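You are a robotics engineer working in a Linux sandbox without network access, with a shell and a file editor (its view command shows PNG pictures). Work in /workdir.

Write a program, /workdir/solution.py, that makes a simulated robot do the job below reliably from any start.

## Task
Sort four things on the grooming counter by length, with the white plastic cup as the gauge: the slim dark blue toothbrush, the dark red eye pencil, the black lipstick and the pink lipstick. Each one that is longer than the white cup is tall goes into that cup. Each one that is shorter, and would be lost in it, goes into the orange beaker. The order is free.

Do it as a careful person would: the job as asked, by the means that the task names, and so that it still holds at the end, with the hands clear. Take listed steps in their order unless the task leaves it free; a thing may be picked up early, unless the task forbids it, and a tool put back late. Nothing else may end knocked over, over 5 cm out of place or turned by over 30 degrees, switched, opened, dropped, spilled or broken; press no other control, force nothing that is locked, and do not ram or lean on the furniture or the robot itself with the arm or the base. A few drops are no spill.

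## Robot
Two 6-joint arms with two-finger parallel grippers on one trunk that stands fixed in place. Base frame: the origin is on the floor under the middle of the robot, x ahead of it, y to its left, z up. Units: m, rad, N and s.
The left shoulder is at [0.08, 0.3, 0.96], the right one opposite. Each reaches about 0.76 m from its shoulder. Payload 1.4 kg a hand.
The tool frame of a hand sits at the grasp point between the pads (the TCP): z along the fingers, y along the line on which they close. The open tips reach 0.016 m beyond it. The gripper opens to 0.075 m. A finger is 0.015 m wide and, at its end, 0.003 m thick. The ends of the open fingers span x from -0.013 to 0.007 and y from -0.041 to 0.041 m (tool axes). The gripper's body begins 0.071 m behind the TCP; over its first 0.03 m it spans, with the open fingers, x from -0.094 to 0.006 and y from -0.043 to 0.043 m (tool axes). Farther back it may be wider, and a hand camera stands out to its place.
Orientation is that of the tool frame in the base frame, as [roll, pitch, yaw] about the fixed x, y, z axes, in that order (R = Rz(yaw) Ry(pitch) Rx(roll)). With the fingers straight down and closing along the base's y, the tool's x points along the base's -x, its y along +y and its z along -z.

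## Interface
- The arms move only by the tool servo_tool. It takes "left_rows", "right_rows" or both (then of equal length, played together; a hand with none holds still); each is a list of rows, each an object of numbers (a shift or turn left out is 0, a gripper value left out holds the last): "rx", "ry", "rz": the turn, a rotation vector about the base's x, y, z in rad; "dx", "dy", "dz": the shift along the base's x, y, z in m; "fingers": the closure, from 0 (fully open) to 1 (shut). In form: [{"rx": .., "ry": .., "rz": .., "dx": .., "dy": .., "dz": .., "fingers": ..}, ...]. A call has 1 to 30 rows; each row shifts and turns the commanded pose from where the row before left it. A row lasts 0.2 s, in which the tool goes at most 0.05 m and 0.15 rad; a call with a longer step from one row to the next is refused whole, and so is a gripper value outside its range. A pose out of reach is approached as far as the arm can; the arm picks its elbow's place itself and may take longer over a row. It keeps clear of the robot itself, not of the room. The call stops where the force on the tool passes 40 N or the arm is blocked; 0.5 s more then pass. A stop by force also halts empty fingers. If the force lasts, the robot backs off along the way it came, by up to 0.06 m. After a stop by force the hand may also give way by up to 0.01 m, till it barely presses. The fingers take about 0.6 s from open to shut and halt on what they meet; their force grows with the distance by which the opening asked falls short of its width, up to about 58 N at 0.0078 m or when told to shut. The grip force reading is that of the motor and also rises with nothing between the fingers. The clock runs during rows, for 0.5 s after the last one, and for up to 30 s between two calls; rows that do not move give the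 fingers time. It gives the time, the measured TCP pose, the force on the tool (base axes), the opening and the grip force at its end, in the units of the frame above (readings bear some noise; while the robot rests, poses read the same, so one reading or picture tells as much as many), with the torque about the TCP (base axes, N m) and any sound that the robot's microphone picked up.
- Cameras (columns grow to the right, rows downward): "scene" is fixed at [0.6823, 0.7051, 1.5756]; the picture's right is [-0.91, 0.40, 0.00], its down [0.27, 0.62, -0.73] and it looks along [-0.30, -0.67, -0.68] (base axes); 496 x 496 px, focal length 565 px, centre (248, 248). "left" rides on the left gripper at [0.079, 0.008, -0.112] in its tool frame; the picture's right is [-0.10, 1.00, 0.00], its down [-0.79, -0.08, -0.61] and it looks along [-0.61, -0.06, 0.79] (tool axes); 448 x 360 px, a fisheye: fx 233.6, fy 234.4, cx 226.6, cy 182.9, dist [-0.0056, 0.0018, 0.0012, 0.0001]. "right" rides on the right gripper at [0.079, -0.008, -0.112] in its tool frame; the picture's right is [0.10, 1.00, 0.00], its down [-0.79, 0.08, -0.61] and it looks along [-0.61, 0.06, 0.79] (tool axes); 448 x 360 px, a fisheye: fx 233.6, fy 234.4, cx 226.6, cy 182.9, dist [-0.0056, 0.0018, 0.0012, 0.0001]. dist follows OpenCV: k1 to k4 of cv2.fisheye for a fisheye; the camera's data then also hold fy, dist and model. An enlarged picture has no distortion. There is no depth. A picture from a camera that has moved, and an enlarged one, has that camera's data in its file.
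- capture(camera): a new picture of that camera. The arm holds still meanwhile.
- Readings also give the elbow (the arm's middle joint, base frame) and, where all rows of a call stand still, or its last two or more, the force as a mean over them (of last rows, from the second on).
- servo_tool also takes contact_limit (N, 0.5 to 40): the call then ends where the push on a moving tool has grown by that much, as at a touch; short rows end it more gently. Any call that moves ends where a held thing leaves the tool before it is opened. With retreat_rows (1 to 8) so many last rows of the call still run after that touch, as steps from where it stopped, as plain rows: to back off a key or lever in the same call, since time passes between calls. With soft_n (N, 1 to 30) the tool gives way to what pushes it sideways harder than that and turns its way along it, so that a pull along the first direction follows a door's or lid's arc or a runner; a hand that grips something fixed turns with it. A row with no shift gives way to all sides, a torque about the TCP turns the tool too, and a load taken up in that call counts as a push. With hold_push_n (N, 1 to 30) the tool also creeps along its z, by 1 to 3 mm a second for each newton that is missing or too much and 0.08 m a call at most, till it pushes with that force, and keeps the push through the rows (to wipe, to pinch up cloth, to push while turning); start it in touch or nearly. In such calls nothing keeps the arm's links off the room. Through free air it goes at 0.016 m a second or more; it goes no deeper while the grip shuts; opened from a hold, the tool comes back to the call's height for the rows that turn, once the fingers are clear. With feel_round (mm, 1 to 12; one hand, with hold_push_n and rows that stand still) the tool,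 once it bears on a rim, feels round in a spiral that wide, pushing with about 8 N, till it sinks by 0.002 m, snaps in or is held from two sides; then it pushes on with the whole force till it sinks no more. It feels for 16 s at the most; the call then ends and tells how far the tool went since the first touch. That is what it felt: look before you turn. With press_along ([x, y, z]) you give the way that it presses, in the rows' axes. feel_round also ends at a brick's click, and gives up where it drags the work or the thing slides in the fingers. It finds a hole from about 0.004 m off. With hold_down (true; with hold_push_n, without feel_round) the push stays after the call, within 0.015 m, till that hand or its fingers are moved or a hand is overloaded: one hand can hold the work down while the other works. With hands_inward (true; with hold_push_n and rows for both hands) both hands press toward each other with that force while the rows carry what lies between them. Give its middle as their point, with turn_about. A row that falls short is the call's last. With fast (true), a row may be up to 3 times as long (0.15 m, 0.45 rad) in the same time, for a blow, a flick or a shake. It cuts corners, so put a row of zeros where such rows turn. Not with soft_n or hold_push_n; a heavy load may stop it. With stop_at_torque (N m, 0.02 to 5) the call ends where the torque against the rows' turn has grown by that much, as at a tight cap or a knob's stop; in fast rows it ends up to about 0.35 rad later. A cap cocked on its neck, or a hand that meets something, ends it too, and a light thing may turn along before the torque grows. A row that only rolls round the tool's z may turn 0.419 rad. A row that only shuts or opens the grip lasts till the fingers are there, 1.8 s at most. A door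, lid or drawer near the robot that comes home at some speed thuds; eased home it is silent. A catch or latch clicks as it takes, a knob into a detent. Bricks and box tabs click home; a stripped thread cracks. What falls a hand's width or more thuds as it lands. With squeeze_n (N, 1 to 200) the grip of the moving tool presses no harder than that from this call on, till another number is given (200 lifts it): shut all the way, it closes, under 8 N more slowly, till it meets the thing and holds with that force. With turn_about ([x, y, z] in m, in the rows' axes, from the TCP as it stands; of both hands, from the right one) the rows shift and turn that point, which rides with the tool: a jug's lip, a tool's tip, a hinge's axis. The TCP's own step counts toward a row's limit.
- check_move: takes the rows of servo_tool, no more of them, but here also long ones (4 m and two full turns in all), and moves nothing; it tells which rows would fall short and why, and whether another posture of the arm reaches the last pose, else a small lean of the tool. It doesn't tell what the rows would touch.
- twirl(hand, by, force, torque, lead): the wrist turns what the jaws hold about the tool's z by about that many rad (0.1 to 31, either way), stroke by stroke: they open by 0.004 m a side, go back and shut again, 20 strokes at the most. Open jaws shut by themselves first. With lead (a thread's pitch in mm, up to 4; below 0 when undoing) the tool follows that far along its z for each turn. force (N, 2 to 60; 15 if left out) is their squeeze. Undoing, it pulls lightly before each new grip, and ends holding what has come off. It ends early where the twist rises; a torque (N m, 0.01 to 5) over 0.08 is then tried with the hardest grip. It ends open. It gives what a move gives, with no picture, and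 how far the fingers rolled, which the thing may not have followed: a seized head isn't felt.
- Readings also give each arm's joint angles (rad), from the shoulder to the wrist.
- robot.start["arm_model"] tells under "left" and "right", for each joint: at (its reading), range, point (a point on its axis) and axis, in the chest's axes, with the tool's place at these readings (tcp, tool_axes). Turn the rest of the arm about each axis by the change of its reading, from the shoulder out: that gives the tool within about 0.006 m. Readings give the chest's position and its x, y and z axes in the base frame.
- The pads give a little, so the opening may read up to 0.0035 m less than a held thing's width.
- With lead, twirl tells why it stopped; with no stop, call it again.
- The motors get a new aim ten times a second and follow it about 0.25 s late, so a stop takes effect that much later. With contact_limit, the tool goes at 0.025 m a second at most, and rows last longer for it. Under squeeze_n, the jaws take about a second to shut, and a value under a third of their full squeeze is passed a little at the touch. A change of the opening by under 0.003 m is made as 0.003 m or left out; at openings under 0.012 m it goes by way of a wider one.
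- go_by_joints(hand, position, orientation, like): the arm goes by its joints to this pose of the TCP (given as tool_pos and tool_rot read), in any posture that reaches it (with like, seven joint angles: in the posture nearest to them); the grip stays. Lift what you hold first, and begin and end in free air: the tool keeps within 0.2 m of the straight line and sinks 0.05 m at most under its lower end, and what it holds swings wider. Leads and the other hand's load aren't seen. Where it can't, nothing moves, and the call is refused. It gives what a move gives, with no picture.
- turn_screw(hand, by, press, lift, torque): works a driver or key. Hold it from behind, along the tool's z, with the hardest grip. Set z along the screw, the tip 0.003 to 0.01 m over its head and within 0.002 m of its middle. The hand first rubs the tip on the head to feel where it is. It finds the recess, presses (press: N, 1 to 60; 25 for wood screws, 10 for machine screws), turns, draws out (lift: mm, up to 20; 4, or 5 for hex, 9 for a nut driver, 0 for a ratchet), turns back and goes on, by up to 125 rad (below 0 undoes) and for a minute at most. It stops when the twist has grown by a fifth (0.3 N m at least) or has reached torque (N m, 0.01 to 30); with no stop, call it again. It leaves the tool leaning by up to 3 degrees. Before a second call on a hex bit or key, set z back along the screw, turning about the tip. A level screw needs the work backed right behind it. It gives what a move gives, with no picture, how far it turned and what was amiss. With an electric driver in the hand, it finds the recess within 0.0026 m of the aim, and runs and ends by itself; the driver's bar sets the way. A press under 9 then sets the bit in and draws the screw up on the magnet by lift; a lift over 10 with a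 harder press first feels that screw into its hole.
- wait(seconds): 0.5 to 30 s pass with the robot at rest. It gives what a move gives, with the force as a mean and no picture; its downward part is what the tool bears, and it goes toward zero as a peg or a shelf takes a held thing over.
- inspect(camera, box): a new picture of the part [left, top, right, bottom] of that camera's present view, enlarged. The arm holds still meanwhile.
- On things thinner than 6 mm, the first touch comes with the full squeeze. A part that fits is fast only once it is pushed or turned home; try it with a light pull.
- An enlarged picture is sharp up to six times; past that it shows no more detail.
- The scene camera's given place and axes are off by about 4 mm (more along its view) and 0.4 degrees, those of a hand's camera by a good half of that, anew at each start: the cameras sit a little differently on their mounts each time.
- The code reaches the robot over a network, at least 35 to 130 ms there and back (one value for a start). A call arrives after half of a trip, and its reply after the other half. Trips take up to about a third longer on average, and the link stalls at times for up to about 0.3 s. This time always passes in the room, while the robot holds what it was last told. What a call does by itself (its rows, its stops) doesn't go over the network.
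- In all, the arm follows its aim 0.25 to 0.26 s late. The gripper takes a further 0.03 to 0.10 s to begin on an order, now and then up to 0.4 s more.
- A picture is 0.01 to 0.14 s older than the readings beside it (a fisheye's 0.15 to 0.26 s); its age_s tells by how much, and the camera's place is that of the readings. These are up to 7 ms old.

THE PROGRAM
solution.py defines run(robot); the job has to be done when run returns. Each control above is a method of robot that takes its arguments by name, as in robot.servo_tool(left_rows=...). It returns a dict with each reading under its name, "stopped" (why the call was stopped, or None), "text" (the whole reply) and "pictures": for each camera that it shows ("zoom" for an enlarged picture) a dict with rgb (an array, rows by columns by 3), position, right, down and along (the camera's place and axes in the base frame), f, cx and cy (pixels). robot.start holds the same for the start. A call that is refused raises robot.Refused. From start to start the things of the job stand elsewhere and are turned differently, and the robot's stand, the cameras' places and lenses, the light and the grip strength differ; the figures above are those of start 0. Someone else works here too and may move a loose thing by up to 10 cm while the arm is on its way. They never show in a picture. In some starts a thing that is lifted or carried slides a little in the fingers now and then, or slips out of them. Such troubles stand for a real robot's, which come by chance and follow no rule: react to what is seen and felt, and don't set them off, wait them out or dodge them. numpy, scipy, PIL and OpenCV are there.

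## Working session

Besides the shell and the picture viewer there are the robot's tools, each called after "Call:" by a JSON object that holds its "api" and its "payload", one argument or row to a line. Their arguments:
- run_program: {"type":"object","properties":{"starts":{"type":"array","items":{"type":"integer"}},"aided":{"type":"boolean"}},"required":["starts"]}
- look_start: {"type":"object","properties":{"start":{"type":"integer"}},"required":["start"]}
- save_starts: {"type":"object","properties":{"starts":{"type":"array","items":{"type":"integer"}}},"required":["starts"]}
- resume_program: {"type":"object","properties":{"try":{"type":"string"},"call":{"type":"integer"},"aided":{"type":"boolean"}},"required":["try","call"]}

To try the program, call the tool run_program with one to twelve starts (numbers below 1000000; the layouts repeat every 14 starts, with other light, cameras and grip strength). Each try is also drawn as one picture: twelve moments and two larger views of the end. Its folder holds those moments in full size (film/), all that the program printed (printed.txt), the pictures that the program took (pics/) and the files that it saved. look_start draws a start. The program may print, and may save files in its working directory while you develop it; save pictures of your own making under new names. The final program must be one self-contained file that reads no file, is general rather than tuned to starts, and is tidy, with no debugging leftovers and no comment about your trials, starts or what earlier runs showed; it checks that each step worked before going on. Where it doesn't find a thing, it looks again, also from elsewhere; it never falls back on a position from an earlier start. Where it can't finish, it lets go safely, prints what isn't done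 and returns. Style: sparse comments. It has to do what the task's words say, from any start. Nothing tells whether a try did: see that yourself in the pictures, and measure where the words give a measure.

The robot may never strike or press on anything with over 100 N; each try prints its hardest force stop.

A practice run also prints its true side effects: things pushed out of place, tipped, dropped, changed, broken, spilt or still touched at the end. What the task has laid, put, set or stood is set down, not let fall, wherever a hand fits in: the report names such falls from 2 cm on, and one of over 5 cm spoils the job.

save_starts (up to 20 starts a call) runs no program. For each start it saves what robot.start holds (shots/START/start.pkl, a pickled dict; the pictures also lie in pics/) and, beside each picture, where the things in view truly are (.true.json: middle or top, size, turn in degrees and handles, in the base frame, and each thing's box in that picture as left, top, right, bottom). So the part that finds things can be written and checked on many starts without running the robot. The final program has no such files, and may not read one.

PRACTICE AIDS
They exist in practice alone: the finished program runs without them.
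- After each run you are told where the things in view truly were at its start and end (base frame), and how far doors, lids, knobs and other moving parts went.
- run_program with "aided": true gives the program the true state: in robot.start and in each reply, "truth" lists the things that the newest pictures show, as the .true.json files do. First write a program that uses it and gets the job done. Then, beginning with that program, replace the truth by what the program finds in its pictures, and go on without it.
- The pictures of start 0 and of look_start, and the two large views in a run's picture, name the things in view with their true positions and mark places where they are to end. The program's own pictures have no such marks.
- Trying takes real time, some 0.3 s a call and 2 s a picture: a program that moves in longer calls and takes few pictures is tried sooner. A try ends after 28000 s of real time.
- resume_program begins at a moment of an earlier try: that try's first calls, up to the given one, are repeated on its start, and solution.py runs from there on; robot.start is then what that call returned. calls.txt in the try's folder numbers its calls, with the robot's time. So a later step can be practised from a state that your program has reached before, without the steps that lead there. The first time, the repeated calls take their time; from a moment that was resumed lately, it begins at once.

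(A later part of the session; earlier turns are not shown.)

Call:
{"api": "run_program", "payload": {
  "starts": [5001,5002,5003,5004,5005,5006,5007,5008,5009,5010,5011,5012]
}}

```text
start 5001: the program ran to its end; ended at 240 s after 143 calls; force stops 0; side effects: none; picture: runs/020_start5001/film.png
truly, at the start (base frame, m): eye pencil middle [0.527, -0.064, 0.854], turned 74.0 degrees; rinsing cup middle [0.673, 0.173, 0.898], turned -7.0 degrees; lipstick middle [0.647, -0.14, 0.882], turned 90.0 degrees; measuring beaker middle [0.697, -0.023, 0.89], turned 110.0 degrees; lipstick middle [0.577, 0.05, 0.882], turned 90.0 degrees; spare toothbrush middle [0.544, 0.32, 0.858], turned -141.0 degrees; lipstick cap middle [0.647, -0.14, 0.901], turned 90.0 degrees; lipstick cap middle [0.577, 0.05, 0.901], turned 90.0 degrees; gel brush middle [0.735, -0.311, 0.856], turned -92.0 degrees; brush soap bottle middle [0.78, 0.3, 0.906], turned -90.0 degrees; electric toothbrush power button middle [0.763, 0.41, 0.94], slid to -0.0 (shut 0.0, open 0.002); brush soap bottle pump middle [0.774, 0.3, 0.99], slid to -0.0 (shut 0.0, open 0.014); electric toothbrush middle [0.78, 0.41, 0.95], turned -90.0 degrees; bath thermometer middle [0.801, -0.329, 0.856], turned -88.0 degrees; rechargeable battery middle [0.797, 0.19, 0.875], turned 90.0 degrees; rechargeable battery middle [0.787, 0.14, 0.875], turned 90.0 degrees
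truly, at the end (base frame, m): eye pencil middle [0.684, 0.164, 0.908], turned -92.0 degrees; rinsing cup middle [0.673, 0.173, 0.898], turned -7.0 degrees; lipstick middle [0.679, -0.039, 0.886], turned 153.0 degrees; measuring beaker middle [0.695, -0.024, 0.89], turned 108.0 degrees; spare toothbrush middle [0.695, 0.182, 0.935], turned -101.0 degrees; lipstick cap middle [0.679, -0.039, 0.905], turned 153.0 degrees; brush soap bottle pump middle [0.774, 0.3, 0.99], slid to -0.0 (shut 0.0, open 0.014)
truly, parts that move: electric toothbrush power button slides from 0 (shut) to 2 (open) mm: -0 at the start, -0 to -0 on the way, -0 at the end; brush soap bottle pump slides from 0 (shut) to 14 (open) mm: -0 at the start, -0 to -0 on the way, -0 at the end; toothbrush head turns from 0 (shut) to 360 (open) degrees: -0 at the start, -0 to -0 on the way, -0 at the end; nail drawer slides from 0 (shut) to 400 (open) mm: 0 at the start, 0 to 0 on the way, 0 at the end; dental drawer slides from 0 (shut) to 400 (open) mm: 0 at the start, 0 to 0 on the way, 0 at the end; UV sanitiser start button slides from 0 (shut) to 3 (open) mm: -0 at the start, -0 to -0 on the way, -0 at the end; bath thermometer power button slides from 0 (shut) to 2 (open) mm: -0 at the start, -0 to -0 on the way, -0 at the end; water flosser power button slides from 0 (shut) to 3 (open) mm: -0 at the start, -0 to -0 on the way, -0 at the end

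start 5002: the program ran to its end; ended at 391 s after 218 calls; force stops 0; side effects: none; picture: runs/020_start5002/film.png
truly, at the start (base frame, m): eye pencil middle [0.522, -0.165, 0.854], turned -175.0 degrees; rinsing cup middle [0.688, 0.055, 0.898], turned -91.0 degrees; lipstick middle [0.658, -0.24, 0.882], turned 90.0 degrees; measuring beaker middle [0.691, -0.113, 0.89], turned 157.0 degrees; lipstick middle [0.588, -0.05, 0.882], turned 90.0 degrees; spare toothbrush middle [0.517, 0.172, 0.858], turned 96.0 degrees; lipstick cap middle [0.658, -0.24, 0.901], turned 90.0 degrees; lipstick cap middle [0.588, -0.05, 0.901], turned 90.0 degrees; gel brush middle [0.735, -0.411, 0.856], turned -92.0 degrees; electric toothbrush power button middle [0.763, 0.31, 0.94], slid to -0.0 (shut 0.0, open 0.002); make-up drawer middle [0.681, 0.467, 0.707], slid to 0.0 (shut 0.0, open 0.4); electric toothbrush middle [0.78, 0.31, 0.95], turned -90.0 degrees; dental drawer middle [0.681, -0.108, 0.707], slid to 0.0 (shut 0.0, open 0.4); brush soap bottle middle [0.78, 0.2, 0.906], turned -90.0 degrees; brush soap bottle pump middle [0.774, 0.2, 0.99], slid to -0.0 (shut 0.0, open 0.014); toothbrush head middle [0.772, 0.31, 1.047], turned to -0.0 degrees (shut 0.0, open 360.0)
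truly, at the end (base frame, m): eye pencil middle [0.699, 0.056, 0.907], turned 28.0 degrees; rinsing cup middle [0.687, 0.059, 0.898], turned -84.0 degrees; measuring beaker middle [0.69, -0.113, 0.89], turned 157.0 degrees; spare toothbrush middle [0.707, 0.073, 0.935], turned -78.0 degrees; lipstick cap middle [0.678, -0.12, 0.905], turned 103.0 degrees; lipstick cap middle [0.705, -0.109, 0.905], turned 53.0 degrees; brush soap bottle pump middle [0.774, 0.2, 0.99], slid to -0.0 (shut 0.0, open 0.014)
truly, parts that move: electric toothbrush power button slides from 0 (shut) to 2 (open) mm: -0 at the start, -0 to -0 on the way, -0 at the end; make-up drawer slides from 0 (shut) to 400 (open) mm: 0 at the start, 0 to 0 on the way, 0 at the end; dental drawer slides from 0 (shut) to 400 (open) mm: 0 at the start, 0 to 0 on the way, 0 at the end; brush soap bottle pump slides from 0 (shut) to 14 (open) mm: -0 at the start, -0 to -0 on the way, -0 at the end; toothbrush head turns from 0 (shut) to 360 (open) degrees: -0 at the start, -0 to -0 on the way, -0 at the end; UV sanitiser start button slides from 0 (shut) to 3 (open) mm: -0 at the start, -0 to -0 on the way, -0 at the end; bath thermometer power button slides from 0 (shut) to 2 (open) mm: -0 at the start, -0 to -0 on the way, -0 at the end; ultrasonic cleaner lid turns from 0 (shut) to 105 (open) degrees: -0 at the start, -0 to -0 on the way, -0 at the end

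start 5003: the program ran to its end; ended at 307 s after 182 calls; force stops 0; side effects: none; picture: runs/020_start5003/film.png
truly, at the start (base frame, m): eye pencil middle [0.529, -0.184, 0.854], turned 73.0 degrees; rinsing cup middle [0.683, 0.078, 0.898], turned -1.0 degrees; lipstick middle [0.61, -0.204, 0.882], turned 90.0 degrees; measuring beaker middle [0.614, -0.027, 0.89], turned -3.0 degrees; lipstick middle [0.54, -0.014, 0.882], turned 90.0 degrees; spare toothbrush middle [0.551, 0.253, 0.858], turned 63.0 degrees; lipstick cap middle [0.61, -0.204, 0.901], turned 90.0 degrees; lipstick cap middle [0.54, -0.014, 0.901], turned 90.0 degrees; gel brush middle [0.735, -0.411, 0.856], turned -92.0 degrees; electric toothbrush power button middle [0.763, 0.31, 0.94], slid to -0.0 (shut 0.0, open 0.002); make-up drawer middle [0.681, 0.467, 0.707], slid to 0.0 (shut 0.0, open 0.4); electric toothbrush middle [0.78, 0.31, 0.95], turned -90.0 degrees; dental drawer middle [0.681, -0.108, 0.707], slid to 0.0 (shut 0.0, open 0.4); brush soap bottle middle [0.78, 0.2, 0.906], turned -90.0 degrees; brush soap bottle pump middle [0.774, 0.2, 0.99], slid to -0.0 (shut 0.0, open 0.014); toothbrush head middle [0.772, 0.31, 1.047], turned to -0.0 degrees (shut 0.0, open 360.0)
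truly, at the end (base frame, m): eye pencil middle [0.695, 0.068, 0.91], turned -69.0 degrees; rinsing cup middle [0.683, 0.078, 0.898], turned -1.0 degrees; measuring beaker middle [0.612, -0.027, 0.89], turned -2.0 degrees; spare toothbrush middle [0.68, 0.051, 0.933], turned -64.0 degrees; lipstick cap middle [0.593, -0.037, 0.905], turned 91.0 degrees; lipstick cap middle [0.622, -0.019, 0.905], turned 121.0 degrees; toothbrush head middle [0.772, 0.31, 1.047], turned to -0.0 degrees (shut 0.0, open 360.0); brush soap bottle pump middle [0.774, 0.2, 0.99], slid to -0.0 (shut 0.0, open 0.014)
truly, parts that move: electric toothbrush power button slides from 0 (shut) to 2 (open) mm: -0 at the start, -0 to -0 on the way, -0 at the end; make-up drawer slides from 0 (shut) to 400 (open) mm: 0 at the start, 0 to 0 on the way, 0 at the end; dental drawer slides from 0 (shut) to 400 (open) mm: 0 at the start, 0 to 0 on the way, 0 at the end; brush soap bottle pump slides from 0 (shut) to 14 (open) mm: -0 at the start, -0 to -0 on the way, -0 at the end; toothbrush head turns from 0 (shut) to 360 (open) degrees: -0 at the start, -0 to -0 on the way, -0 at the end; bath thermometer power button slides from 0 (shut) to 2 (open) mm: -0 at the start, -0 to -0 on the way, -0 at the end; UV sanitiser start button slides from 0 (shut) to 3 (open) mm: -0 at the start, -0 to -0 on the way, -0 at the end; spares drawer slides from 0 (shut) to 400 (open) mm: 0 at the start, 0 to 0 on the way, 0 at the end

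start 5004: the program ran to its end; ended at 308 s after 180 calls; force stops 0; side effects: none; picture: runs/020_start5004/film.png
truly, at the start (base frame, m): eye pencil middle [0.503, -0.1, 0.854], turned 85.0 degrees; rinsing cup middle [0.634, 0.131, 0.898], turned 173.0 degrees; lipstick middle [0.61, -0.152, 0.882], turned 90.0 degrees; measuring beaker middle [0.637, -0.047, 0.89], turned -76.0 degrees; lipstick middle [0.54, 0.038, 0.882], turned 90.0 degrees; spare toothbrush middle [0.518, 0.33, 0.858], turned 106.0 degrees; lipstick cap middle [0.61, -0.152, 0.901], turned 90.0 degrees; lipstick cap middle [0.54, 0.038, 0.901], turned 90.0 degrees; gel brush middle [0.735, -0.361, 0.856], turned -92.0 degrees; electric toothbrush power button middle [0.763, 0.36, 0.94], slid to -0.0 (shut 0.0, open 0.002); rechargeable battery middle [0.76, 0.178, 0.875], turned 90.0 degrees; brush soap bottle middle [0.78, 0.25, 0.906], turned -90.0 degrees; electric toothbrush middle [0.78, 0.36, 0.95], turned -90.0 degrees; rechargeable battery middle [0.75, 0.128, 0.875], turned 90.0 degrees; brush soap bottle pump middle [0.774, 0.25, 0.99], slid to -0.0 (shut 0.0, open 0.014); make-up drawer middle [0.681, 0.517, 0.707], slid to 0.0 (shut 0.0, open 0.4)
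truly, at the end (base frame, m): eye pencil middle [0.646, 0.14, 0.908], turned 92.0 degrees; rinsing cup middle [0.634, 0.131, 0.898], turned 173.0 degrees; measuring beaker middle [0.636, -0.047, 0.89], turned -76.0 degrees; spare toothbrush middle [0.63, 0.108, 0.935], turned -158.0 degrees; lipstick cap middle [0.625, -0.054, 0.905], turned 112.0 degrees; lipstick cap middle [0.65, -0.042, 0.905], turned 79.0 degrees; brush soap bottle pump middle [0.774, 0.25, 0.99], slid to -0.0 (shut 0.0, open 0.014); toothbrush head middle [0.772, 0.36, 1.047], turned to -0.0 degrees (shut 0.0, open 360.0)
truly, parts that move: electric toothbrush power button slides from 0 (shut) to 2 (open) mm: -0 at the start, -0 to -0 on the way, -0 at the end; brush soap bottle pump slides from 0 (shut) to 14 (open) mm: -0 at the start, -0 to -0 on the way, -0 at the end; make-up drawer slides from 0 (shut) to 400 (open) mm: 0 at the start, 0 to 0 on the way, 0 at the end; toothbrush head turns from 0 (shut) to 360 (open) degrees: -0 at the start, -0 to -0 on the way, -0 at the end; dental drawer slides from 0 (shut) to 400 (open) mm: 0 at the start, 0 to 0 on the way, 0 at the end; UV sanitiser start button slides from 0 (shut) to 3 (open) mm: -0 at the start, -0 to -0 on the way, -0 at the end; bath thermometer power button slides from 0 (shut) to 2 (open) mm: -0 at the start, -0 to -0 on the way, -0 at the end; spares drawer slides from 0 (shut) to 400 (open) mm: 0 at the start, 0 to 0 on the way, 0 at the end

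start 5005: the program ran to its end; ended at 244 s after 144 calls; force stops 0; side effects: none; picture: runs/020_start5005/film.png
truly, at the start (base frame, m): eye pencil middle [0.467, -0.078, 0.854], turned 90.0 degrees; rinsing cup middle [0.619, 0.141, 0.898], turned -87.0 degrees; lipstick middle [0.557, -0.14, 0.882], turned 90.0 degrees; measuring beaker middle [0.569, -0.053, 0.89], turned -143.0 degrees; lipstick middle [0.487, 0.05, 0.882], turned 90.0 degrees; spare toothbrush middle [0.479, 0.334, 0.858], turned 8.0 degrees; lipstick cap middle [0.557, -0.14, 0.901], turned 90.0 degrees; lipstick cap middle [0.487, 0.05, 0.901], turned 90.0 degrees; rechargeable battery middle [0.707, 0.19, 0.875], turned 90.0 degrees; rechargeable battery middle [0.697, 0.14, 0.875], turned 90.0 degrees; brush soap bottle middle [0.78, 0.3, 0.906], turned -90.0 degrees; brush soap bottle pump middle [0.774, 0.3, 0.99], slid to -0.0 (shut 0.0, open 0.014); mouth guard middle [0.747, -0.11, 0.86], turned 90.0 degrees; electric toothbrush middle [0.78, 0.41, 0.95], turned -90.0 degrees; make-up drawer middle [0.681, 0.567, 0.707], slid to 0.0 (shut 0.0, open 0.4); jewellery tray middle [0.747, -0.05, 0.858], turned -90.0 degrees
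truly, at the end (base frame, m): eye pencil middle [0.631, 0.141, 0.908], turned 44.0 degrees; rinsing cup middle [0.619, 0.141, 0.898], turned -88.0 degrees; lipstick middle [0.551, -0.058, 0.886], turned 100.0 degrees; measuring beaker middle [0.568, -0.055, 0.89], turned -145.0 degrees; spare toothbrush middle [0.634, 0.164, 0.936], turned -102.0 degrees; lipstick cap middle [0.551, -0.058, 0.905], turned 100.0 degrees; lipstick cap middle [0.581, -0.048, 0.905], turned 68.0 degrees; rechargeable battery middle [0.697, 0.14, 0.875], turned 90.0 degrees; rechargeable battery middle [0.707, 0.19, 0.875], turned 90.0 degrees; brush soap bottle pump middle [0.774, 0.3, 0.99], slid to -0.0 (shut 0.0, open 0.014)
truly, parts that move: brush soap bottle pump slides from 0 (shut) to 14 (open) mm: -0 at the start, -0 to -0 on the way, -0 at the end; make-up drawer slides from 0 (shut) to 400 (open) mm: 0 at the start, 0 to 0 on the way, 0 at the end; nail drawer slides from 0 (shut) to 400 (open) mm: 0 at the start, 0 to 0 on the way, 0 at the end; dental drawer slides from 0 (shut) to 400 (open) mm: 0 at the start, 0 to 0 on the way, 0 at the end; toothbrush head turns from 0 (shut) to 360 (open) degrees: -0 at the start, -0 to -0 on the way, -0 at the end; electric toothbrush power button slides from 0 (shut) to 2 (open) mm: -0 at the start, -0 to -0 on the way, -0 at the end

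start 5006: the program ran to its end; ended at 303 s after 171 calls; force stops 0; side effects: none; picture: runs/020_start5006/film.png
truly, at the start (base frame, m): eye pencil middle [0.511, -0.082, 0.854], turned 18.0 degrees; rinsing cup middle [0.604, 0.197, 0.898], turned -106.0 degrees; lipstick middle [0.564, -0.14, 0.882], turned 90.0 degrees; measuring beaker middle [0.618, 0.028, 0.89], turned 14.0 degrees; lipstick middle [0.494, 0.05, 0.882], turned 90.0 degrees; spare toothbrush middle [0.51, 0.336, 0.858], turned 122.0 degrees; lipstick cap middle [0.564, -0.14, 0.901], turned 90.0 degrees; lipstick cap middle [0.494, 0.05, 0.901], turned 90.0 degrees; rechargeable battery middle [0.714, 0.19, 0.875], turned 90.0 degrees; gel brush middle [0.735, -0.311, 0.856], turned -92.0 degrees; rechargeable battery middle [0.704, 0.14, 0.875], turned 90.0 degrees; brush soap bottle middle [0.78, 0.3, 0.906], turned -90.0 degrees; electric toothbrush power button middle [0.763, 0.41, 0.94], slid to -0.0 (shut 0.0, open 0.002); brush soap bottle pump middle [0.774, 0.3, 0.99], slid to -0.0 (shut 0.0, open 0.014); electric toothbrush middle [0.78, 0.41, 0.95], turned -90.0 degrees; bath thermometer middle [0.801, -0.329, 0.856], turned -88.0 degrees
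truly, at the end (base frame, m): eye pencil middle [0.612, 0.21, 0.91], turned 54.0 degrees; rinsing cup middle [0.604, 0.197, 0.898], turned -106.0 degrees; lipstick middle [0.608, 0.021, 0.886], turned 81.0 degrees; measuring beaker middle [0.618, 0.028, 0.89], turned 14.0 degrees; spare toothbrush middle [0.618, 0.212, 0.938], turned -86.0 degrees; lipstick cap middle [0.608, 0.021, 0.905], turned 81.0 degrees; lipstick cap middle [0.632, 0.024, 0.905], turned 122.0 degrees; rechargeable battery middle [0.704, 0.14, 0.875], turned 90.0 degrees; rechargeable battery middle [0.714, 0.19, 0.875], turned 90.0 degrees
truly, parts that move: electric toothbrush power button slides from 0 (shut) to 2 (open) mm: -0 at the start, -0 to -0 on the way, -0 at the end; brush soap bottle pump slides from 0 (shut) to 14 (open) mm: -0 at the start, -0 to -0 on the way, -0 at the end; nail drawer slides from 0 (shut) to 400 (open) mm: 0 at the start, 0 to 0 on the way, 0 at the end; dental drawer slides from 0 (shut) to 400 (open) mm: 0 at the start, 0 to 0 on the way, 0 at the end; toothbrush head turns from 0 (shut) to 360 (open) degrees: -0 at the start, -0 to -0 on the way, -0 at the end; water flosser power button slides from 0 (shut) to 3 (open) mm: -0 at the start, -0 to -0 on the way, -0 at the end; make-up drawer slides from 0 (shut) to 400 (open) mm: 0 at the start, 0 to 0 on the way, 0 at the end

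start 5007: the program ran to its end; ended at 244 s after 148 calls; force stops 0; side effects: none; picture: runs/020_start5007/film.png
truly, at the start (base frame, m): eye pencil middle [0.468, -0.178, 0.854], turned 90.0 degrees; rinsing cup middle [0.621, 0.074, 0.898], turned -81.0 degrees; lipstick middle [0.558, -0.24, 0.882], turned 90.0 degrees; measuring beaker middle [0.565, -0.155, 0.89], turned 112.0 degrees; lipstick middle [0.488, -0.05, 0.882], turned 90.0 degrees; spare toothbrush middle [0.508, 0.174, 0.858], turned 127.0 degrees; lipstick cap middle [0.558, -0.24, 0.901], turned 90.0 degrees; lipstick cap middle [0.488, -0.05, 0.901], turned 90.0 degrees; mouth guard middle [0.748, -0.21, 0.86], turned 90.0 degrees; electric toothbrush power button middle [0.763, 0.31, 0.94], slid to -0.0 (shut 0.0, open 0.002); rechargeable battery middle [0.708, 0.09, 0.875], turned 90.0 degrees; make-up drawer middle [0.681, 0.467, 0.707], slid to 0.0 (shut 0.0, open 0.4); electric toothbrush middle [0.78, 0.31, 0.95], turned -90.0 degrees; jewellery tray middle [0.748, -0.15, 0.858], turned -90.0 degrees; dental drawer middle [0.681, -0.108, 0.707], slid to 0.0 (shut 0.0, open 0.4); brush soap bottle middle [0.78, 0.2, 0.906], turned -90.0 degrees
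truly, at the end (base frame, m): eye pencil middle [0.629, 0.078, 0.907], turned 50.0 degrees; rinsing cup middle [0.621, 0.074, 0.898], turned -81.0 degrees; lipstick middle [0.545, -0.161, 0.886], turned 109.0 degrees; measuring beaker middle [0.563, -0.155, 0.89], turned 113.0 degrees; spare toothbrush middle [0.617, 0.049, 0.936], turned -157.0 degrees; lipstick cap middle [0.545, -0.161, 0.905], turned 109.0 degrees; lipstick cap middle [0.574, -0.151, 0.905], turned 74.0 degrees; brush soap bottle pump middle [0.774, 0.2, 0.99], slid to -0.0 (shut 0.0, open 0.014); rechargeable battery middle [0.708, 0.09, 0.875], turned 90.0 degrees
truly, parts that move: electric toothbrush power button slides from 0 (shut) to 2 (open) mm: -0 at the start, -0 to -0 on the way, -0 at the end; make-up drawer slides from 0 (shut) to 400 (open) mm: 0 at the start, 0 to 0 on the way, 0 at the end; dental drawer slides from 0 (shut) to 400 (open) mm: 0 at the start, 0 to 0 on the way, 0 at the end; toothbrush head turns from 0 (shut) to 360 (open) degrees: -0 at the start, -0 to -0 on the way, -0 at the end; brush soap bottle pump slides from 0 (shut) to 14 (open) mm: -0 at the start, -0 to -0 on the way, -0 at the end; bath thermometer power button slides from 0 (shut) to 2 (open) mm: -0 at the start, -0 to -0 on the way, -0 at the end

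start 5008: the program ran to its end; ended at 312 s after 170 calls; force stops 0; side effects: none; picture: runs/020_start5008/film.png
truly, at the start (base frame, m): eye pencil middle [0.5, -0.11, 0.854], turned 150.0 degrees; rinsing cup middle [0.667, 0.131, 0.898], turned 48.0 degrees; lipstick middle [0.61, -0.155, 0.882], turned 90.0 degrees; measuring beaker middle [0.63, -0.043, 0.89], turned -27.0 degrees; lipstick middle [0.54, 0.035, 0.882], turned 90.0 degrees; spare toothbrush middle [0.516, 0.269, 0.858], turned 100.0 degrees; lipstick cap middle [0.61, -0.155, 0.901], turned 90.0 degrees; lipstick cap middle [0.54, 0.035, 0.901], turned 90.0 degrees; gel brush middle [0.735, -0.361, 0.856], turned -92.0 degrees; electric toothbrush power button middle [0.763, 0.36, 0.94], slid to -0.0 (shut 0.0, open 0.002); rechargeable battery middle [0.76, 0.175, 0.875], turned 90.0 degrees; brush soap bottle middle [0.78, 0.25, 0.906], turned -90.0 degrees; electric toothbrush middle [0.78, 0.36, 0.95], turned -90.0 degrees; rechargeable battery middle [0.75, 0.125, 0.875], turned 90.0 degrees; brush soap bottle pump middle [0.774, 0.25, 0.99], slid to -0.0 (shut 0.0, open 0.014); make-up drawer middle [0.681, 0.517, 0.707], slid to 0.0 (shut 0.0, open 0.4)
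truly, at the end (base frame, m): eye pencil middle [0.663, 0.122, 0.907], turned -145.0 degrees; rinsing cup middle [0.667, 0.131, 0.898], turned 48.0 degrees; measuring beaker middle [0.63, -0.043, 0.89], turned -27.0 degrees; spare toothbrush middle [0.676, 0.153, 0.936], turned -48.0 degrees; lipstick cap middle [0.617, -0.051, 0.905], turned 98.0 degrees; lipstick cap middle [0.645, -0.051, 0.905], turned 93.0 degrees; brush soap bottle pump middle [0.774, 0.25, 0.99], slid to -0.0 (shut 0.0, open 0.014)
truly, parts that move: electric toothbrush power button slides from 0 (shut) to 2 (open) mm: -0 at the start, -0 to -0 on the way, -0 at the end; brush soap bottle pump slides from 0 (shut) to 14 (open) mm: -0 at the start, -0 to -0 on the way, -0 at the end; make-up drawer slides from 0 (shut) to 400 (open) mm: 0 at the start, 0 to 0 on the way, 0 at the end; toothbrush head turns from 0 (shut) to 360 (open) degrees: -0 at the start, -0 to -0 on the way, -0 at the end; dental drawer slides from 0 (shut) to 400 (open) mm: 0 at the start, 0 to 0 on the way, 0 at the end; UV sanitiser start button slides from 0 (shut) to 3 (open) mm: -0 at the start, -0 to -0 on the way, -0 at the end; bath thermometer power button slides from 0 (shut) to 2 (open) mm: -0 at the start, -0 to -0 on the way, -0 at the end; spares drawer slides from 0 (shut) to 400 (open) mm: 0 at the start, 0 to 0 on the way, 0 at the end

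start 5009: the program ran to its end; ended at 306 s after 171 calls; force stops 0; side effects: none; picture: runs/020_start5009/film.png
truly, at the start (base frame, m): eye pencil middle [0.528, -0.149, 0.854], turned 141.0 degrees; rinsing cup middle [0.6, 0.039, 0.898], turned 92.0 degrees; lipstick middle [0.564, -0.24, 0.882], turned 90.0 degrees; measuring beaker middle [0.639, -0.156, 0.89], turned 88.0 degrees; lipstick middle [0.494, -0.05, 0.882], turned 90.0 degrees; spare toothbrush middle [0.516, 0.282, 0.858], turned 79.0 degrees; lipstick cap middle [0.564, -0.24, 0.901], turned 90.0 degrees; lipstick cap middle [0.494, -0.05, 0.901], turned 90.0 degrees; gel brush middle [0.735, -0.411, 0.856], turned -92.0 degrees; mouth guard middle [0.754, -0.21, 0.86], turned 90.0 degrees; electric toothbrush power button middle [0.763, 0.31, 0.94], slid to -0.0 (shut 0.0, open 0.002); make-up drawer middle [0.681, 0.467, 0.707], slid to 0.0 (shut 0.0, open 0.4); rechargeable battery middle [0.714, 0.09, 0.875], turned 90.0 degrees; electric toothbrush middle [0.78, 0.31, 0.95], turned -90.0 degrees; dental drawer middle [0.681, -0.108, 0.707], slid to 0.0 (shut 0.0, open 0.4); jewellery tray middle [0.754, -0.15, 0.858], turned -90.0 degrees
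truly, at the end (base frame, m): eye pencil middle [0.613, 0.049, 0.908], turned 93.0 degrees; rinsing cup middle [0.6, 0.039, 0.898], turned 92.0 degrees; measuring beaker middle [0.639, -0.156, 0.89], turned 87.0 degrees; spare toothbrush middle [0.623, 0.029, 0.934], turned -49.0 degrees; lipstick cap middle [0.626, -0.163, 0.905], turned 105.0 degrees; lipstick cap middle [0.654, -0.155, 0.905], turned 64.0 degrees; toothbrush head middle [0.772, 0.31, 1.047], turned to -0.0 degrees (shut 0.0, open 360.0); brush soap bottle pump middle [0.774, 0.2, 0.99], slid to -0.0 (shut 0.0, open 0.014)
truly, parts that move: electric toothbrush power button slides from 0 (shut) to 2 (open) mm: -0 at the start, -0 to -0 on the way, -0 at the end; make-up drawer slides from 0 (shut) to 400 (open) mm: 0 at the start, 0 to 0 on the way, 0 at the end; dental drawer slides from 0 (shut) to 400 (open) mm: 0 at the start, 0 to 0 on the way, 0 at the end; toothbrush head turns from 0 (shut) to 360 (open) degrees: -0 at the start, -0 to -0 on the way, -0 at the end; brush soap bottle pump slides from 0 (shut) to 14 (open) mm: -0 at the start, -0 to -0 on the way, -0 at the end; bath thermometer power button slides from 0 (shut) to 2 (open) mm: -0 at the start, -0 to -0 on the way, -0 at the end; spares drawer slides from 0 (shut) to 400 (open) mm: 0 at the start, 0 to 0 on the way, 0 at the end

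start 5010: the program ran to its end; ended at 457 s after 228 calls; force stops 0; side effects: none; picture: runs/020_start5010/film.png
truly, at the start (base frame, m): eye pencil middle [0.471, -0.128, 0.854], turned 90.0 degrees; rinsing cup middle [0.606, 0.128, 0.898], turned 72.0 degrees; lipstick middle [0.561, -0.19, 0.882], turned 90.0 degrees; measuring beaker middle [0.547, -0.089, 0.89], turned -94.0 degrees; lipstick middle [0.491, 0.0, 0.882], turned 90.0 degrees; spare toothbrush middle [0.514, 0.237, 0.858], turned 66.0 degrees; lipstick cap middle [0.561, -0.19, 0.901], turned 90.0 degrees; lipstick cap middle [0.491, 0.0, 0.901], turned 90.0 degrees; rechargeable battery middle [0.711, 0.14, 0.875], turned 90.0 degrees; rechargeable battery middle [0.701, 0.09, 0.875], turned 90.0 degrees; mouth guard middle [0.751, -0.16, 0.86], turned 90.0 degrees; brush soap bottle middle [0.78, 0.25, 0.906], turned -90.0 degrees; electric toothbrush middle [0.78, 0.36, 0.95], turned -90.0 degrees; brush soap bottle pump middle [0.774, 0.25, 0.99], slid to -0.0 (shut 0.0, open 0.014); make-up drawer middle [0.681, 0.517, 0.707], slid to 0.0 (shut 0.0, open 0.4); bath thermometer middle [0.801, -0.379, 0.856], turned -88.0 degrees
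truly, at the end (base frame, m): eye pencil middle [0.608, 0.118, 0.907], turned -42.0 degrees; rinsing cup middle [0.606, 0.128, 0.898], turned 72.0 degrees; lipstick middle [0.528, -0.081, 0.886], turned 70.0 degrees; measuring beaker middle [0.544, -0.089, 0.89], turned -95.0 degrees; spare toothbrush middle [0.627, 0.111, 0.933], turned -13.0 degrees; lipstick cap middle [0.528, -0.081, 0.905], turned 70.0 degrees; lipstick cap middle [0.557, -0.097, 0.905], turned 104.0 degrees; rechargeable battery middle [0.711, 0.14, 0.875], turned 90.0 degrees; brush soap bottle pump middle [0.774, 0.25, 0.99], slid to -0.0 (shut 0.0, open 0.014); rechargeable battery middle [0.701, 0.09, 0.875], turned 90.0 degrees
truly, parts that move: brush soap bottle pump slides from 0 (shut) to 14 (open) mm: -0 at the start, -0 to -0 on the way, -0 at the end; make-up drawer slides from 0 (shut) to 400 (open) mm: 0 at the start, 0 to 0 on the way, 0 at the end; toothbrush head turns from 0 (shut) to 360 (open) degrees: -0 at the start, -0 to -0 on the way, -0 at the end; dental drawer slides from 0 (shut) to 400 (open) mm: 0 at the start, 0 to 0 on the way, 0 at the end; water flosser power button slides from 0 (shut) to 3 (open) mm: -0 at the start, -0 to -0 on the way, -0 at the end; electric toothbrush power button slides from 0 (shut) to 2 (open) mm: -0 at the start, -0 to -0 on the way, -0 at the end

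start 5011: the program ran to its end; ended at 253 s after 147 calls; force stops 0; side effects: none; picture: runs/020_start5011/film.png
truly, at the start (base frame, m): eye pencil middle [0.5, -0.122, 0.854], turned 82.0 degrees; rinsing cup middle [0.606, 0.123, 0.898], turned 65.0 degrees; lipstick middle [0.564, -0.19, 0.882], turned 90.0 degrees; measuring beaker middle [0.621, -0.047, 0.89], turned 67.0 degrees; lipstick middle [0.494, 0.0, 0.882], turned 90.0 degrees; spare toothbrush middle [0.543, 0.29, 0.858], turned 38.0 degrees; lipstick cap middle [0.564, -0.19, 0.901], turned 90.0 degrees; lipstick cap middle [0.494, 0.0, 0.901], turned 90.0 degrees; gel brush middle [0.735, -0.361, 0.856], turned -92.0 degrees; rechargeable battery middle [0.714, 0.14, 0.875], turned 90.0 degrees; rechargeable battery middle [0.704, 0.09, 0.875], turned 90.0 degrees; electric toothbrush power button middle [0.763, 0.36, 0.94], slid to -0.0 (shut 0.0, open 0.002); mouth guard middle [0.754, -0.16, 0.86], turned 90.0 degrees; brush soap bottle middle [0.78, 0.25, 0.906], turned -90.0 degrees; electric toothbrush middle [0.78, 0.36, 0.95], turned -90.0 degrees; brush soap bottle pump middle [0.774, 0.25, 0.99], slid to -0.0 (shut 0.0, open 0.014)
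truly, at the end (base frame, m): eye pencil middle [0.611, 0.13, 0.907], turned 36.0 degrees; rinsing cup middle [0.606, 0.123, 0.898], turned 65.0 degrees; measuring beaker middle [0.616, -0.047, 0.89], turned 63.0 degrees; lipstick middle [0.629, -0.052, 0.886], turned 89.0 degrees; spare toothbrush middle [0.631, 0.129, 0.936], turned -105.0 degrees; lipstick cap middle [0.6, -0.034, 0.905], turned 102.0 degrees; lipstick cap middle [0.629, -0.052, 0.905], turned 89.0 degrees; brush soap bottle pump middle [0.774, 0.25, 0.99], slid to -0.0 (shut 0.0, open 0.014); toothbrush head middle [0.772, 0.36, 1.047], turned to -0.0 degrees (shut 0.0, open 360.0); rechargeable battery middle [0.714, 0.14, 0.875], turned 90.0 degrees; rechargeable battery middle [0.704, 0.09, 0.875], turned 90.0 degrees
truly, parts that move: electric toothbrush power button slides from 0 (shut) to 2 (open) mm: -0 at the start, -0 to -0 on the way, -0 at the end; brush soap bottle pump slides from 0 (shut) to 14 (open) mm: -0 at the start, -0 to -0 on the way, -0 at the end; toothbrush head turns from 0 (shut) to 360 (open) degrees: -0 at the start, -0 to -0 on the way, -0 at the end; dental drawer slides from 0 (shut) to 400 (open) mm: 0 at the start, 0 to 0 on the way, 0 at the end; UV sanitiser start button slides from 0 (shut) to 3 (open) mm: -0 at the start, -0 to -0 on the way, -0 at the end; make-up drawer slides from 0 (shut) to 400 (open) mm: 0 at the start, 0 to 0 on the way, 0 at the end; water flosser power button slides from 0 (shut) to 3 (open) mm: -0 at the start, -0 to -0 on the way, -0 at the end

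start 5012: the program ran to its end; ended at 401 s after 204 calls; force stops 0; side effects: none; picture: runs/020_start5012/film.png
truly, at the start (base frame, m): eye pencil middle [0.503, -0.157, 0.854], turned -121.0 degrees; rinsing cup middle [0.642, 0.176, 0.898], turned 117.0 degrees; lipstick middle [0.61, -0.173, 0.882], turned 90.0 degrees; measuring beaker middle [0.631, -0.052, 0.89], turned -137.0 degrees; lipstick middle [0.54, 0.017, 0.882], turned 90.0 degrees; spare toothbrush middle [0.511, 0.35, 0.858], turned 120.0 degrees; lipstick cap middle [0.61, -0.173, 0.901], turned 90.0 degrees; lipstick cap middle [0.54, 0.017, 0.901], turned 90.0 degrees; gel brush middle [0.735, -0.311, 0.856], turned -92.0 degrees; brush soap bottle middle [0.78, 0.3, 0.906], turned -90.0 degrees; electric toothbrush power button middle [0.763, 0.41, 0.94], slid to -0.0 (shut 0.0, open 0.002); brush soap bottle pump middle [0.774, 0.3, 0.99], slid to -0.0 (shut 0.0, open 0.014); rechargeable battery middle [0.76, 0.157, 0.875], turned 90.0 degrees; electric toothbrush middle [0.78, 0.41, 0.95], turned -90.0 degrees; rechargeable battery middle [0.75, 0.107, 0.875], turned 90.0 degrees; toothbrush head middle [0.772, 0.41, 1.047], turned to -0.0 degrees (shut 0.0, open 360.0)
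truly, at the end (base frame, m): eye pencil middle [0.629, 0.162, 0.911], turned -117.0 degrees; rinsing cup middle [0.642, 0.176, 0.898], turned 117.0 degrees; measuring beaker middle [0.629, -0.051, 0.89], turned -137.0 degrees; spare toothbrush middle [0.619, 0.189, 0.934], turned -31.0 degrees; lipstick cap middle [0.613, -0.058, 0.905], turned 107.0 degrees; lipstick cap middle [0.644, -0.043, 0.905], turned 55.0 degrees; brush soap bottle pump middle [0.774, 0.3, 0.99], slid to -0.0 (shut 0.0, open 0.014)
truly, parts that move: electric toothbrush power button slides from 0 (shut) to 2 (open) mm: -0 at the start, -0 to -0 on the way, -0 at the end; brush soap bottle pump slides from 0 (shut) to 14 (open) mm: -0 at the start, -0 to -0 on the way, -0 at the end; toothbrush head turns from 0 (shut) to 360 (open) degrees: -0 at the start, -0 to -0 on the way, -0 at the end; nail drawer slides from 0 (shut) to 400 (open) mm: 0 at the start, 0 to 0 on the way, 0 at the end; dental drawer slides from 0 (shut) to 400 (open) mm: 0 at the start, 0 to 0 on the way, 0 at the end; bath thermometer power button slides from 0 (shut) to 2 (open) mm: -0 at the start, -0 to -0 on the way, -0 at the end; ultrasonic cleaner start button slides from 0 (shut) to 3 (open) mm: -0 at the start, -0 to -0 on the way, -0 at the end; make-up drawer slides from 0 (shut) to 400 (open) mm: 0 at the start, 0 to 0 on the way, 0 at the end
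```

```bash
cd /workdir; for d in runs/020_*; do echo "$d printed: [$(cat $d/printed.txt | tr '\n' ' ')]"; done; ls runs/020_start5001 runs/020_start5001/pics | head -30; ls runs/020_start5001/pics | tail -5; sed -n 1,12p runs/020_start5010/calls.txt | cut -c1-260
```

```text
runs/020_start5001 printed: []
runs/020_start5002 printed: []
runs/020_start5003 printed: []
runs/020_start5004 printed: []
runs/020_start5005 printed: []
runs/020_start5006 printed: []
runs/020_start5007 printed: []
runs/020_start5008 printed: []
runs/020_start5009 printed: []
runs/020_start5010 printed: []
runs/020_start5011 printed: []
runs/020_start5012 printed: []
runs/020_start5001:
calls.txt
film
film.png
pics
printed.txt
solution.py

runs/020_start5001/pics:
000_left.json
000_left.png
000_right.json
000_right.png
000_scene.json
000_scene.png
007_scene.json
007_scene.png
008_left.json
008_left.png
009_right.json
009_right.png
012_scene.json
012_scene.png
013_zoom.json
013_zoom.png
014_left.json
014_left.png
017_scene.json
017_scene.png
018_zoom.json
162_scene.png
163_left.json
163_left.png
164_right.json
164_right.png
1 2.0 s servo_tool
2 5.8 s servo_tool
3 7.8 s servo_tool
4 12.1 s servo_tool
5 12.3 s capture
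6 12.5 s capture
7 12.7 s capture
8 24.9 s servo_tool
9 25.1 s capture
10 25.3 s inspect
11 25.5 s capture
12 29.5 s servo_tool
```

View /workdir/runs/020_start5010/film.png

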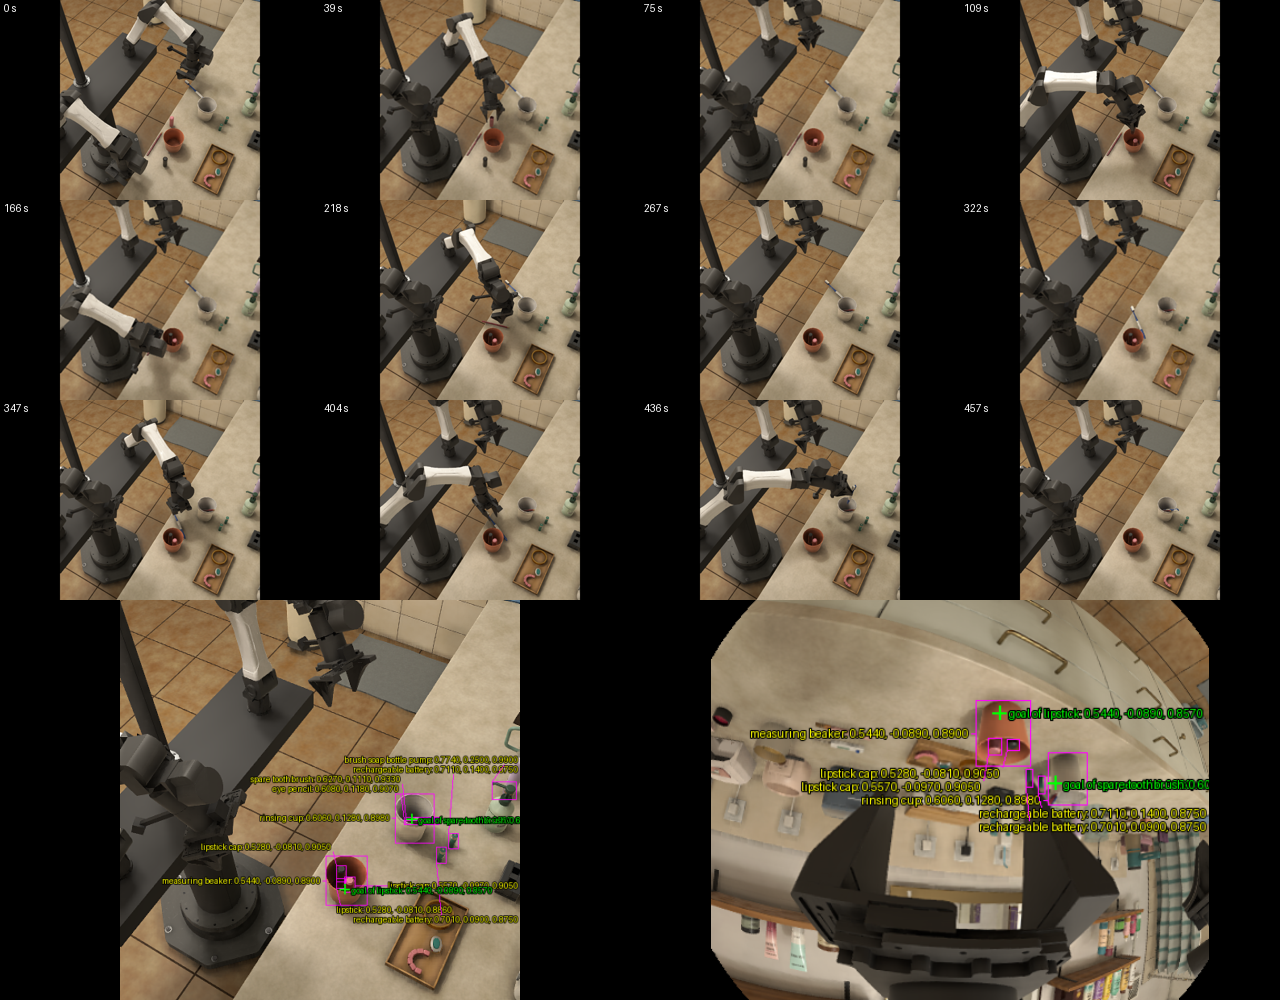

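```bash
cd /workdir && awk '$2>262 && $2<425' runs/020_start5010/calls.txt | awk '{printf "%s:%s:%s ",$1,$2,substr($4,1,3)}'; echo; ls runs/020_start5010/pics | grep png | tail -62 | tr '\n' ' '; echo; ls runs/020_start5001/pics | grep zoom.png | tail -12 | tr '\n' ' '; cat dev/stack.py
```

```text
126:265.7:ser 127:266.9:ser 128:267.1:cap 129:267.3:ins 130:267.5:cap 131:267.7:cap 132:281.4:ser 133:281.5:cap 134:281.7:ins 135:281.9:cap 136:287.6:ser 137:289.8:ser 138:289.9:cap 139:290.1:ins 140:290.4:cap 141:293.5:ser 142:295.4:ser 143:297.8:ser 144:305.1:ser 145:305.2:cap 146:305.4:ins 147:305.6:cap 148:309.3:ser 149:311.0:ser 150:312.2:ser 151:316.3:ser 152:321.0:ser 153:322.4:ser 154:322.6:cap 155:322.8:ins 156:323.0:cap 157:323.2:cap 158:339.6:ser 159:339.7:cap 160:339.9:ins 161:340.1:cap 162:344.3:ser 163:346.6:ser 164:346.7:cap 165:346.9:ins 166:347.2:cap 167:350.6:ser 168:352.4:ser 169:355.4:ser 170:359.7:ser 171:359.9:cap 172:360.1:ins 173:360.3:cap 174:364.2:ser 175:365.9:ser 176:367.1:ser 177:371.2:ser 178:375.9:ser 179:377.4:ser 180:377.5:cap 181:377.7:ins 182:377.9:cap 183:378.1:cap 184:389.6:ser 185:393.7:ser 186:393.9:cap 187:394.0:ins 188:394.3:cap 189:398.5:ser 190:401.0:ser 191:402.2:ser 192:403.7:ser 193:403.8:cap 194:404.0:ins 195:404.2:cap 196:407.1:ser 197:409.2:ser 198:412.4:ser 199:420.3:ser 
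141_zoom.png 142_left.png 144_scene.png 145_zoom.png 146_left.png 151_scene.png 152_zoom.png 153_left.png 154_right.png 157_scene.png 158_zoom.png 159_left.png 162_scene.png 163_zoom.png 164_left.png 169_scene.png 170_zoom.png 171_left.png 179_scene.png 180_zoom.png 181_left.png 182_right.png 185_scene.png 186_zoom.png 187_left.png 190_scene.png 191_zoom.png 192_left.png 197_scene.png 198_zoom.png 199_left.png 206_scene.png 207_zoom.png 208_left.png 209_right.png 212_scene.png 213_zoom.png 214_right.png 219_scene.png 220_zoom.png 221_right.png 228_scene.png 229_zoom.png 230_left.png 231_right.png 233_scene.png 234_zoom.png 235_left.png 236_right.png 238_scene.png 239_zoom.png 240_right.png 242_scene.png 243_zoom.png 244_right.png 249_scene.png 250_zoom.png 251_left.png 252_right.png 253_scene.png 254_left.png 255_right.png 
090_zoom.png 095_zoom.png 105_zoom.png 110_zoom.png 114_zoom.png 122_zoom.png 128_zoom.png 133_zoom.png 142_zoom.png 147_zoom.png 151_zoom.png 159_zoom.png import cv2,numpy as np,sys
a=[cv2.imread(f) for f in sys.argv[1:]]
w=max(x.shape[1] for x in a)
cv2.imwrite('/tmp/a.jpg',np.vstack([cv2.copyMakeBorder(x,0,0,0,w-x.shape[1],0) for x in a]))
```

```bash
cd /workdir && cat > dev/sheet.py <<'E'
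import cv2,numpy as np,sys
fs=sys.argv[2:];n=int(sys.argv[1]);T=[]
for f in fs:
    im=cv2.imread(f);im=cv2.resize(im,(330,330));cv2.putText(im,f.split('start')[-1].replace('/pics/',' ')[:-4],(4,16),0,.5,(0,255,255),1);T.append(im)
T+=[T[0]*0]*(-len(T)%n)
cv2.imwrite('/tmp/a.jpg',np.vstack([np.hstack(T[i:i+n]) for i in range(0,len(T),n)]))
E
P=runs/020_start5010/pics; python dev/sheet.py 4 $P/163_zoom.png $P/170_zoom.png $P/171_left.png $P/180_zoom.png $P/186_zoom.png $P/191_zoom.png $P/198_zoom.png $P/207_zoom.png $P/220_zoom.png $P/229_zoom.png $P/250_zoom.png runs/020_start5001/pics/110_zoom.png
```

```text
(no output)
```

View /tmp/a.jpg

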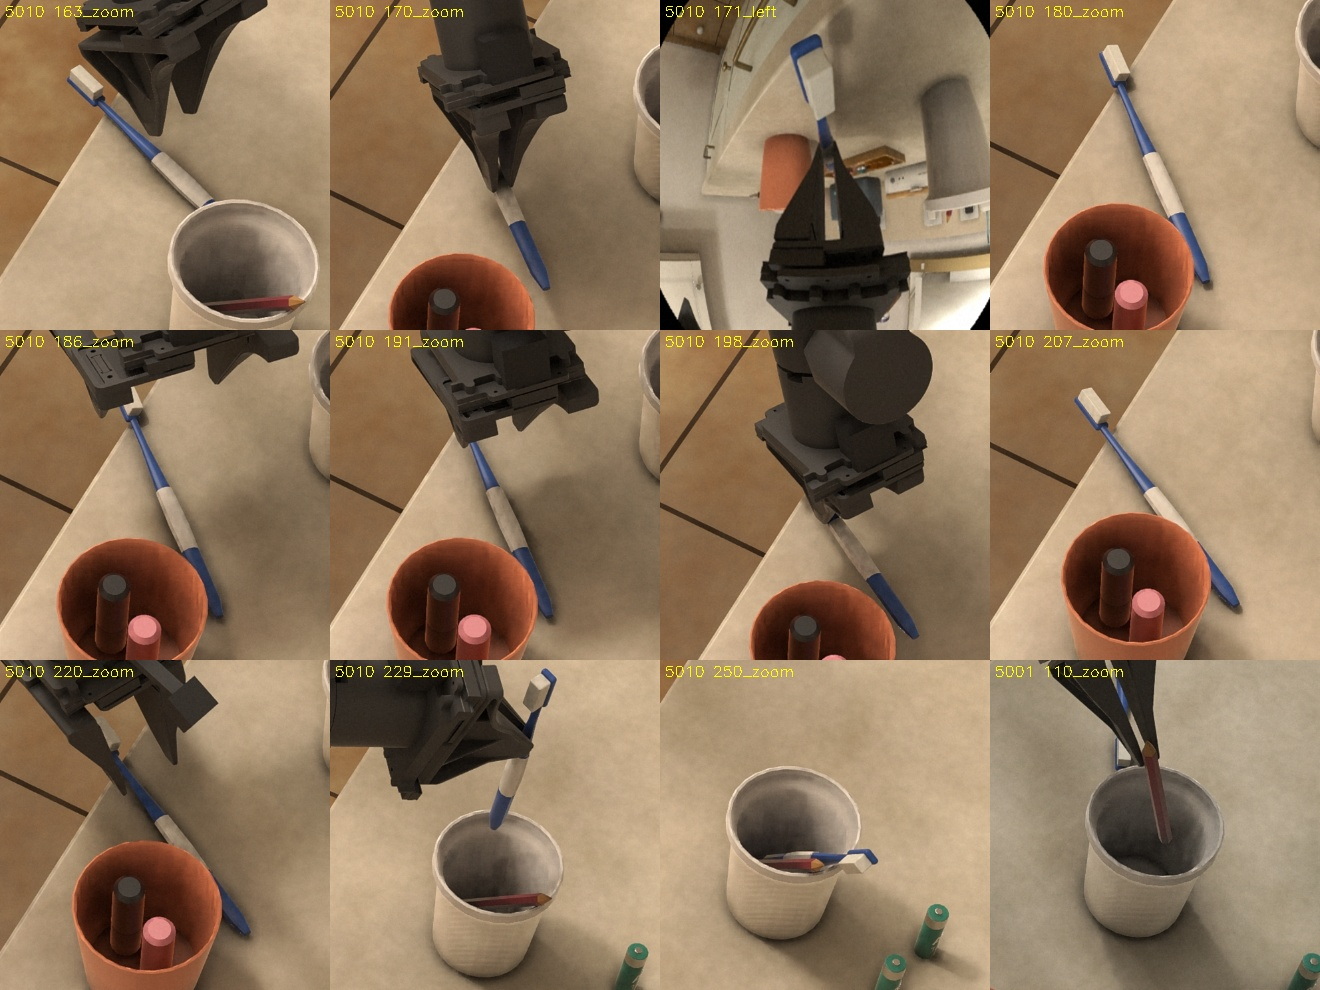

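```bash
cd /workdir && cat > dev/ends.py <<'E'
import cv2,numpy as np,sys,glob,json
T=[]
for d in sys.argv[1:]:
    f=sorted(glob.glob(d+'/pics/*_scene.png'))[-1];im=cv2.imread(f)
    a=cv2.GaussianBlur(im,(0,0),1).astype(float)+8;r=np.log(a[...,2]/a[...,1]);b=np.log(a[...,0]/a[...,1])
    m=cv2.morphologyEx(((r>np.median(r)+.28)&(b>-.55)).astype(np.uint8),cv2.MORPH_OPEN,np.ones((9,9)))
    n,l,st,c=cv2.connectedComponentsWithStats(m);k=1+st[1:,4].argmax() if n>1 else 0
    x,y=c[k];x0=int(np.clip(x-80,0,496-220));y0=int(np.clip(y-160,0,496-220))
    t=cv2.resize(im[y0:y0+220,x0:x0+220],(340,340),interpolation=cv2.INTER_CUBIC);cv2.putText(t,d.split('start')[-1],(4,16),0,.55,(0,255,255),2);T.append(t)
T+=[T[0]*0]*(-len(T)%4)
cv2.imwrite('/tmp/a.jpg',np.vstack([np.hstack(T[i:i+4]) for i in range(0,len(T),4)]))
E
python dev/ends.py runs/020_*; for d in runs/020_*; do echo $d $(awk '{print $4}' $d/calls.txt | sort | uniq -c | tr '\n' ' '); done
```

```text
runs/020_start5001 62 capture 24 inspect 57 servo_tool
runs/020_start5002 87 capture 35 inspect 96 servo_tool
runs/020_start5003 75 capture 30 inspect 77 servo_tool
runs/020_start5004 75 capture 30 inspect 75 servo_tool
runs/020_start5005 62 capture 24 inspect 58 servo_tool
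runs/020_start5006 71 capture 28 inspect 72 servo_tool
runs/020_start5007 65 capture 25 inspect 58 servo_tool
runs/020_start5008 71 capture 28 inspect 71 servo_tool
runs/020_start5009 71 capture 28 inspect 72 servo_tool
runs/020_start5010 92 capture 37 inspect 99 servo_tool
runs/020_start5011 62 capture 24 inspect 61 servo_tool
runs/020_start5012 82 capture 33 inspect 89 servo_tool
```

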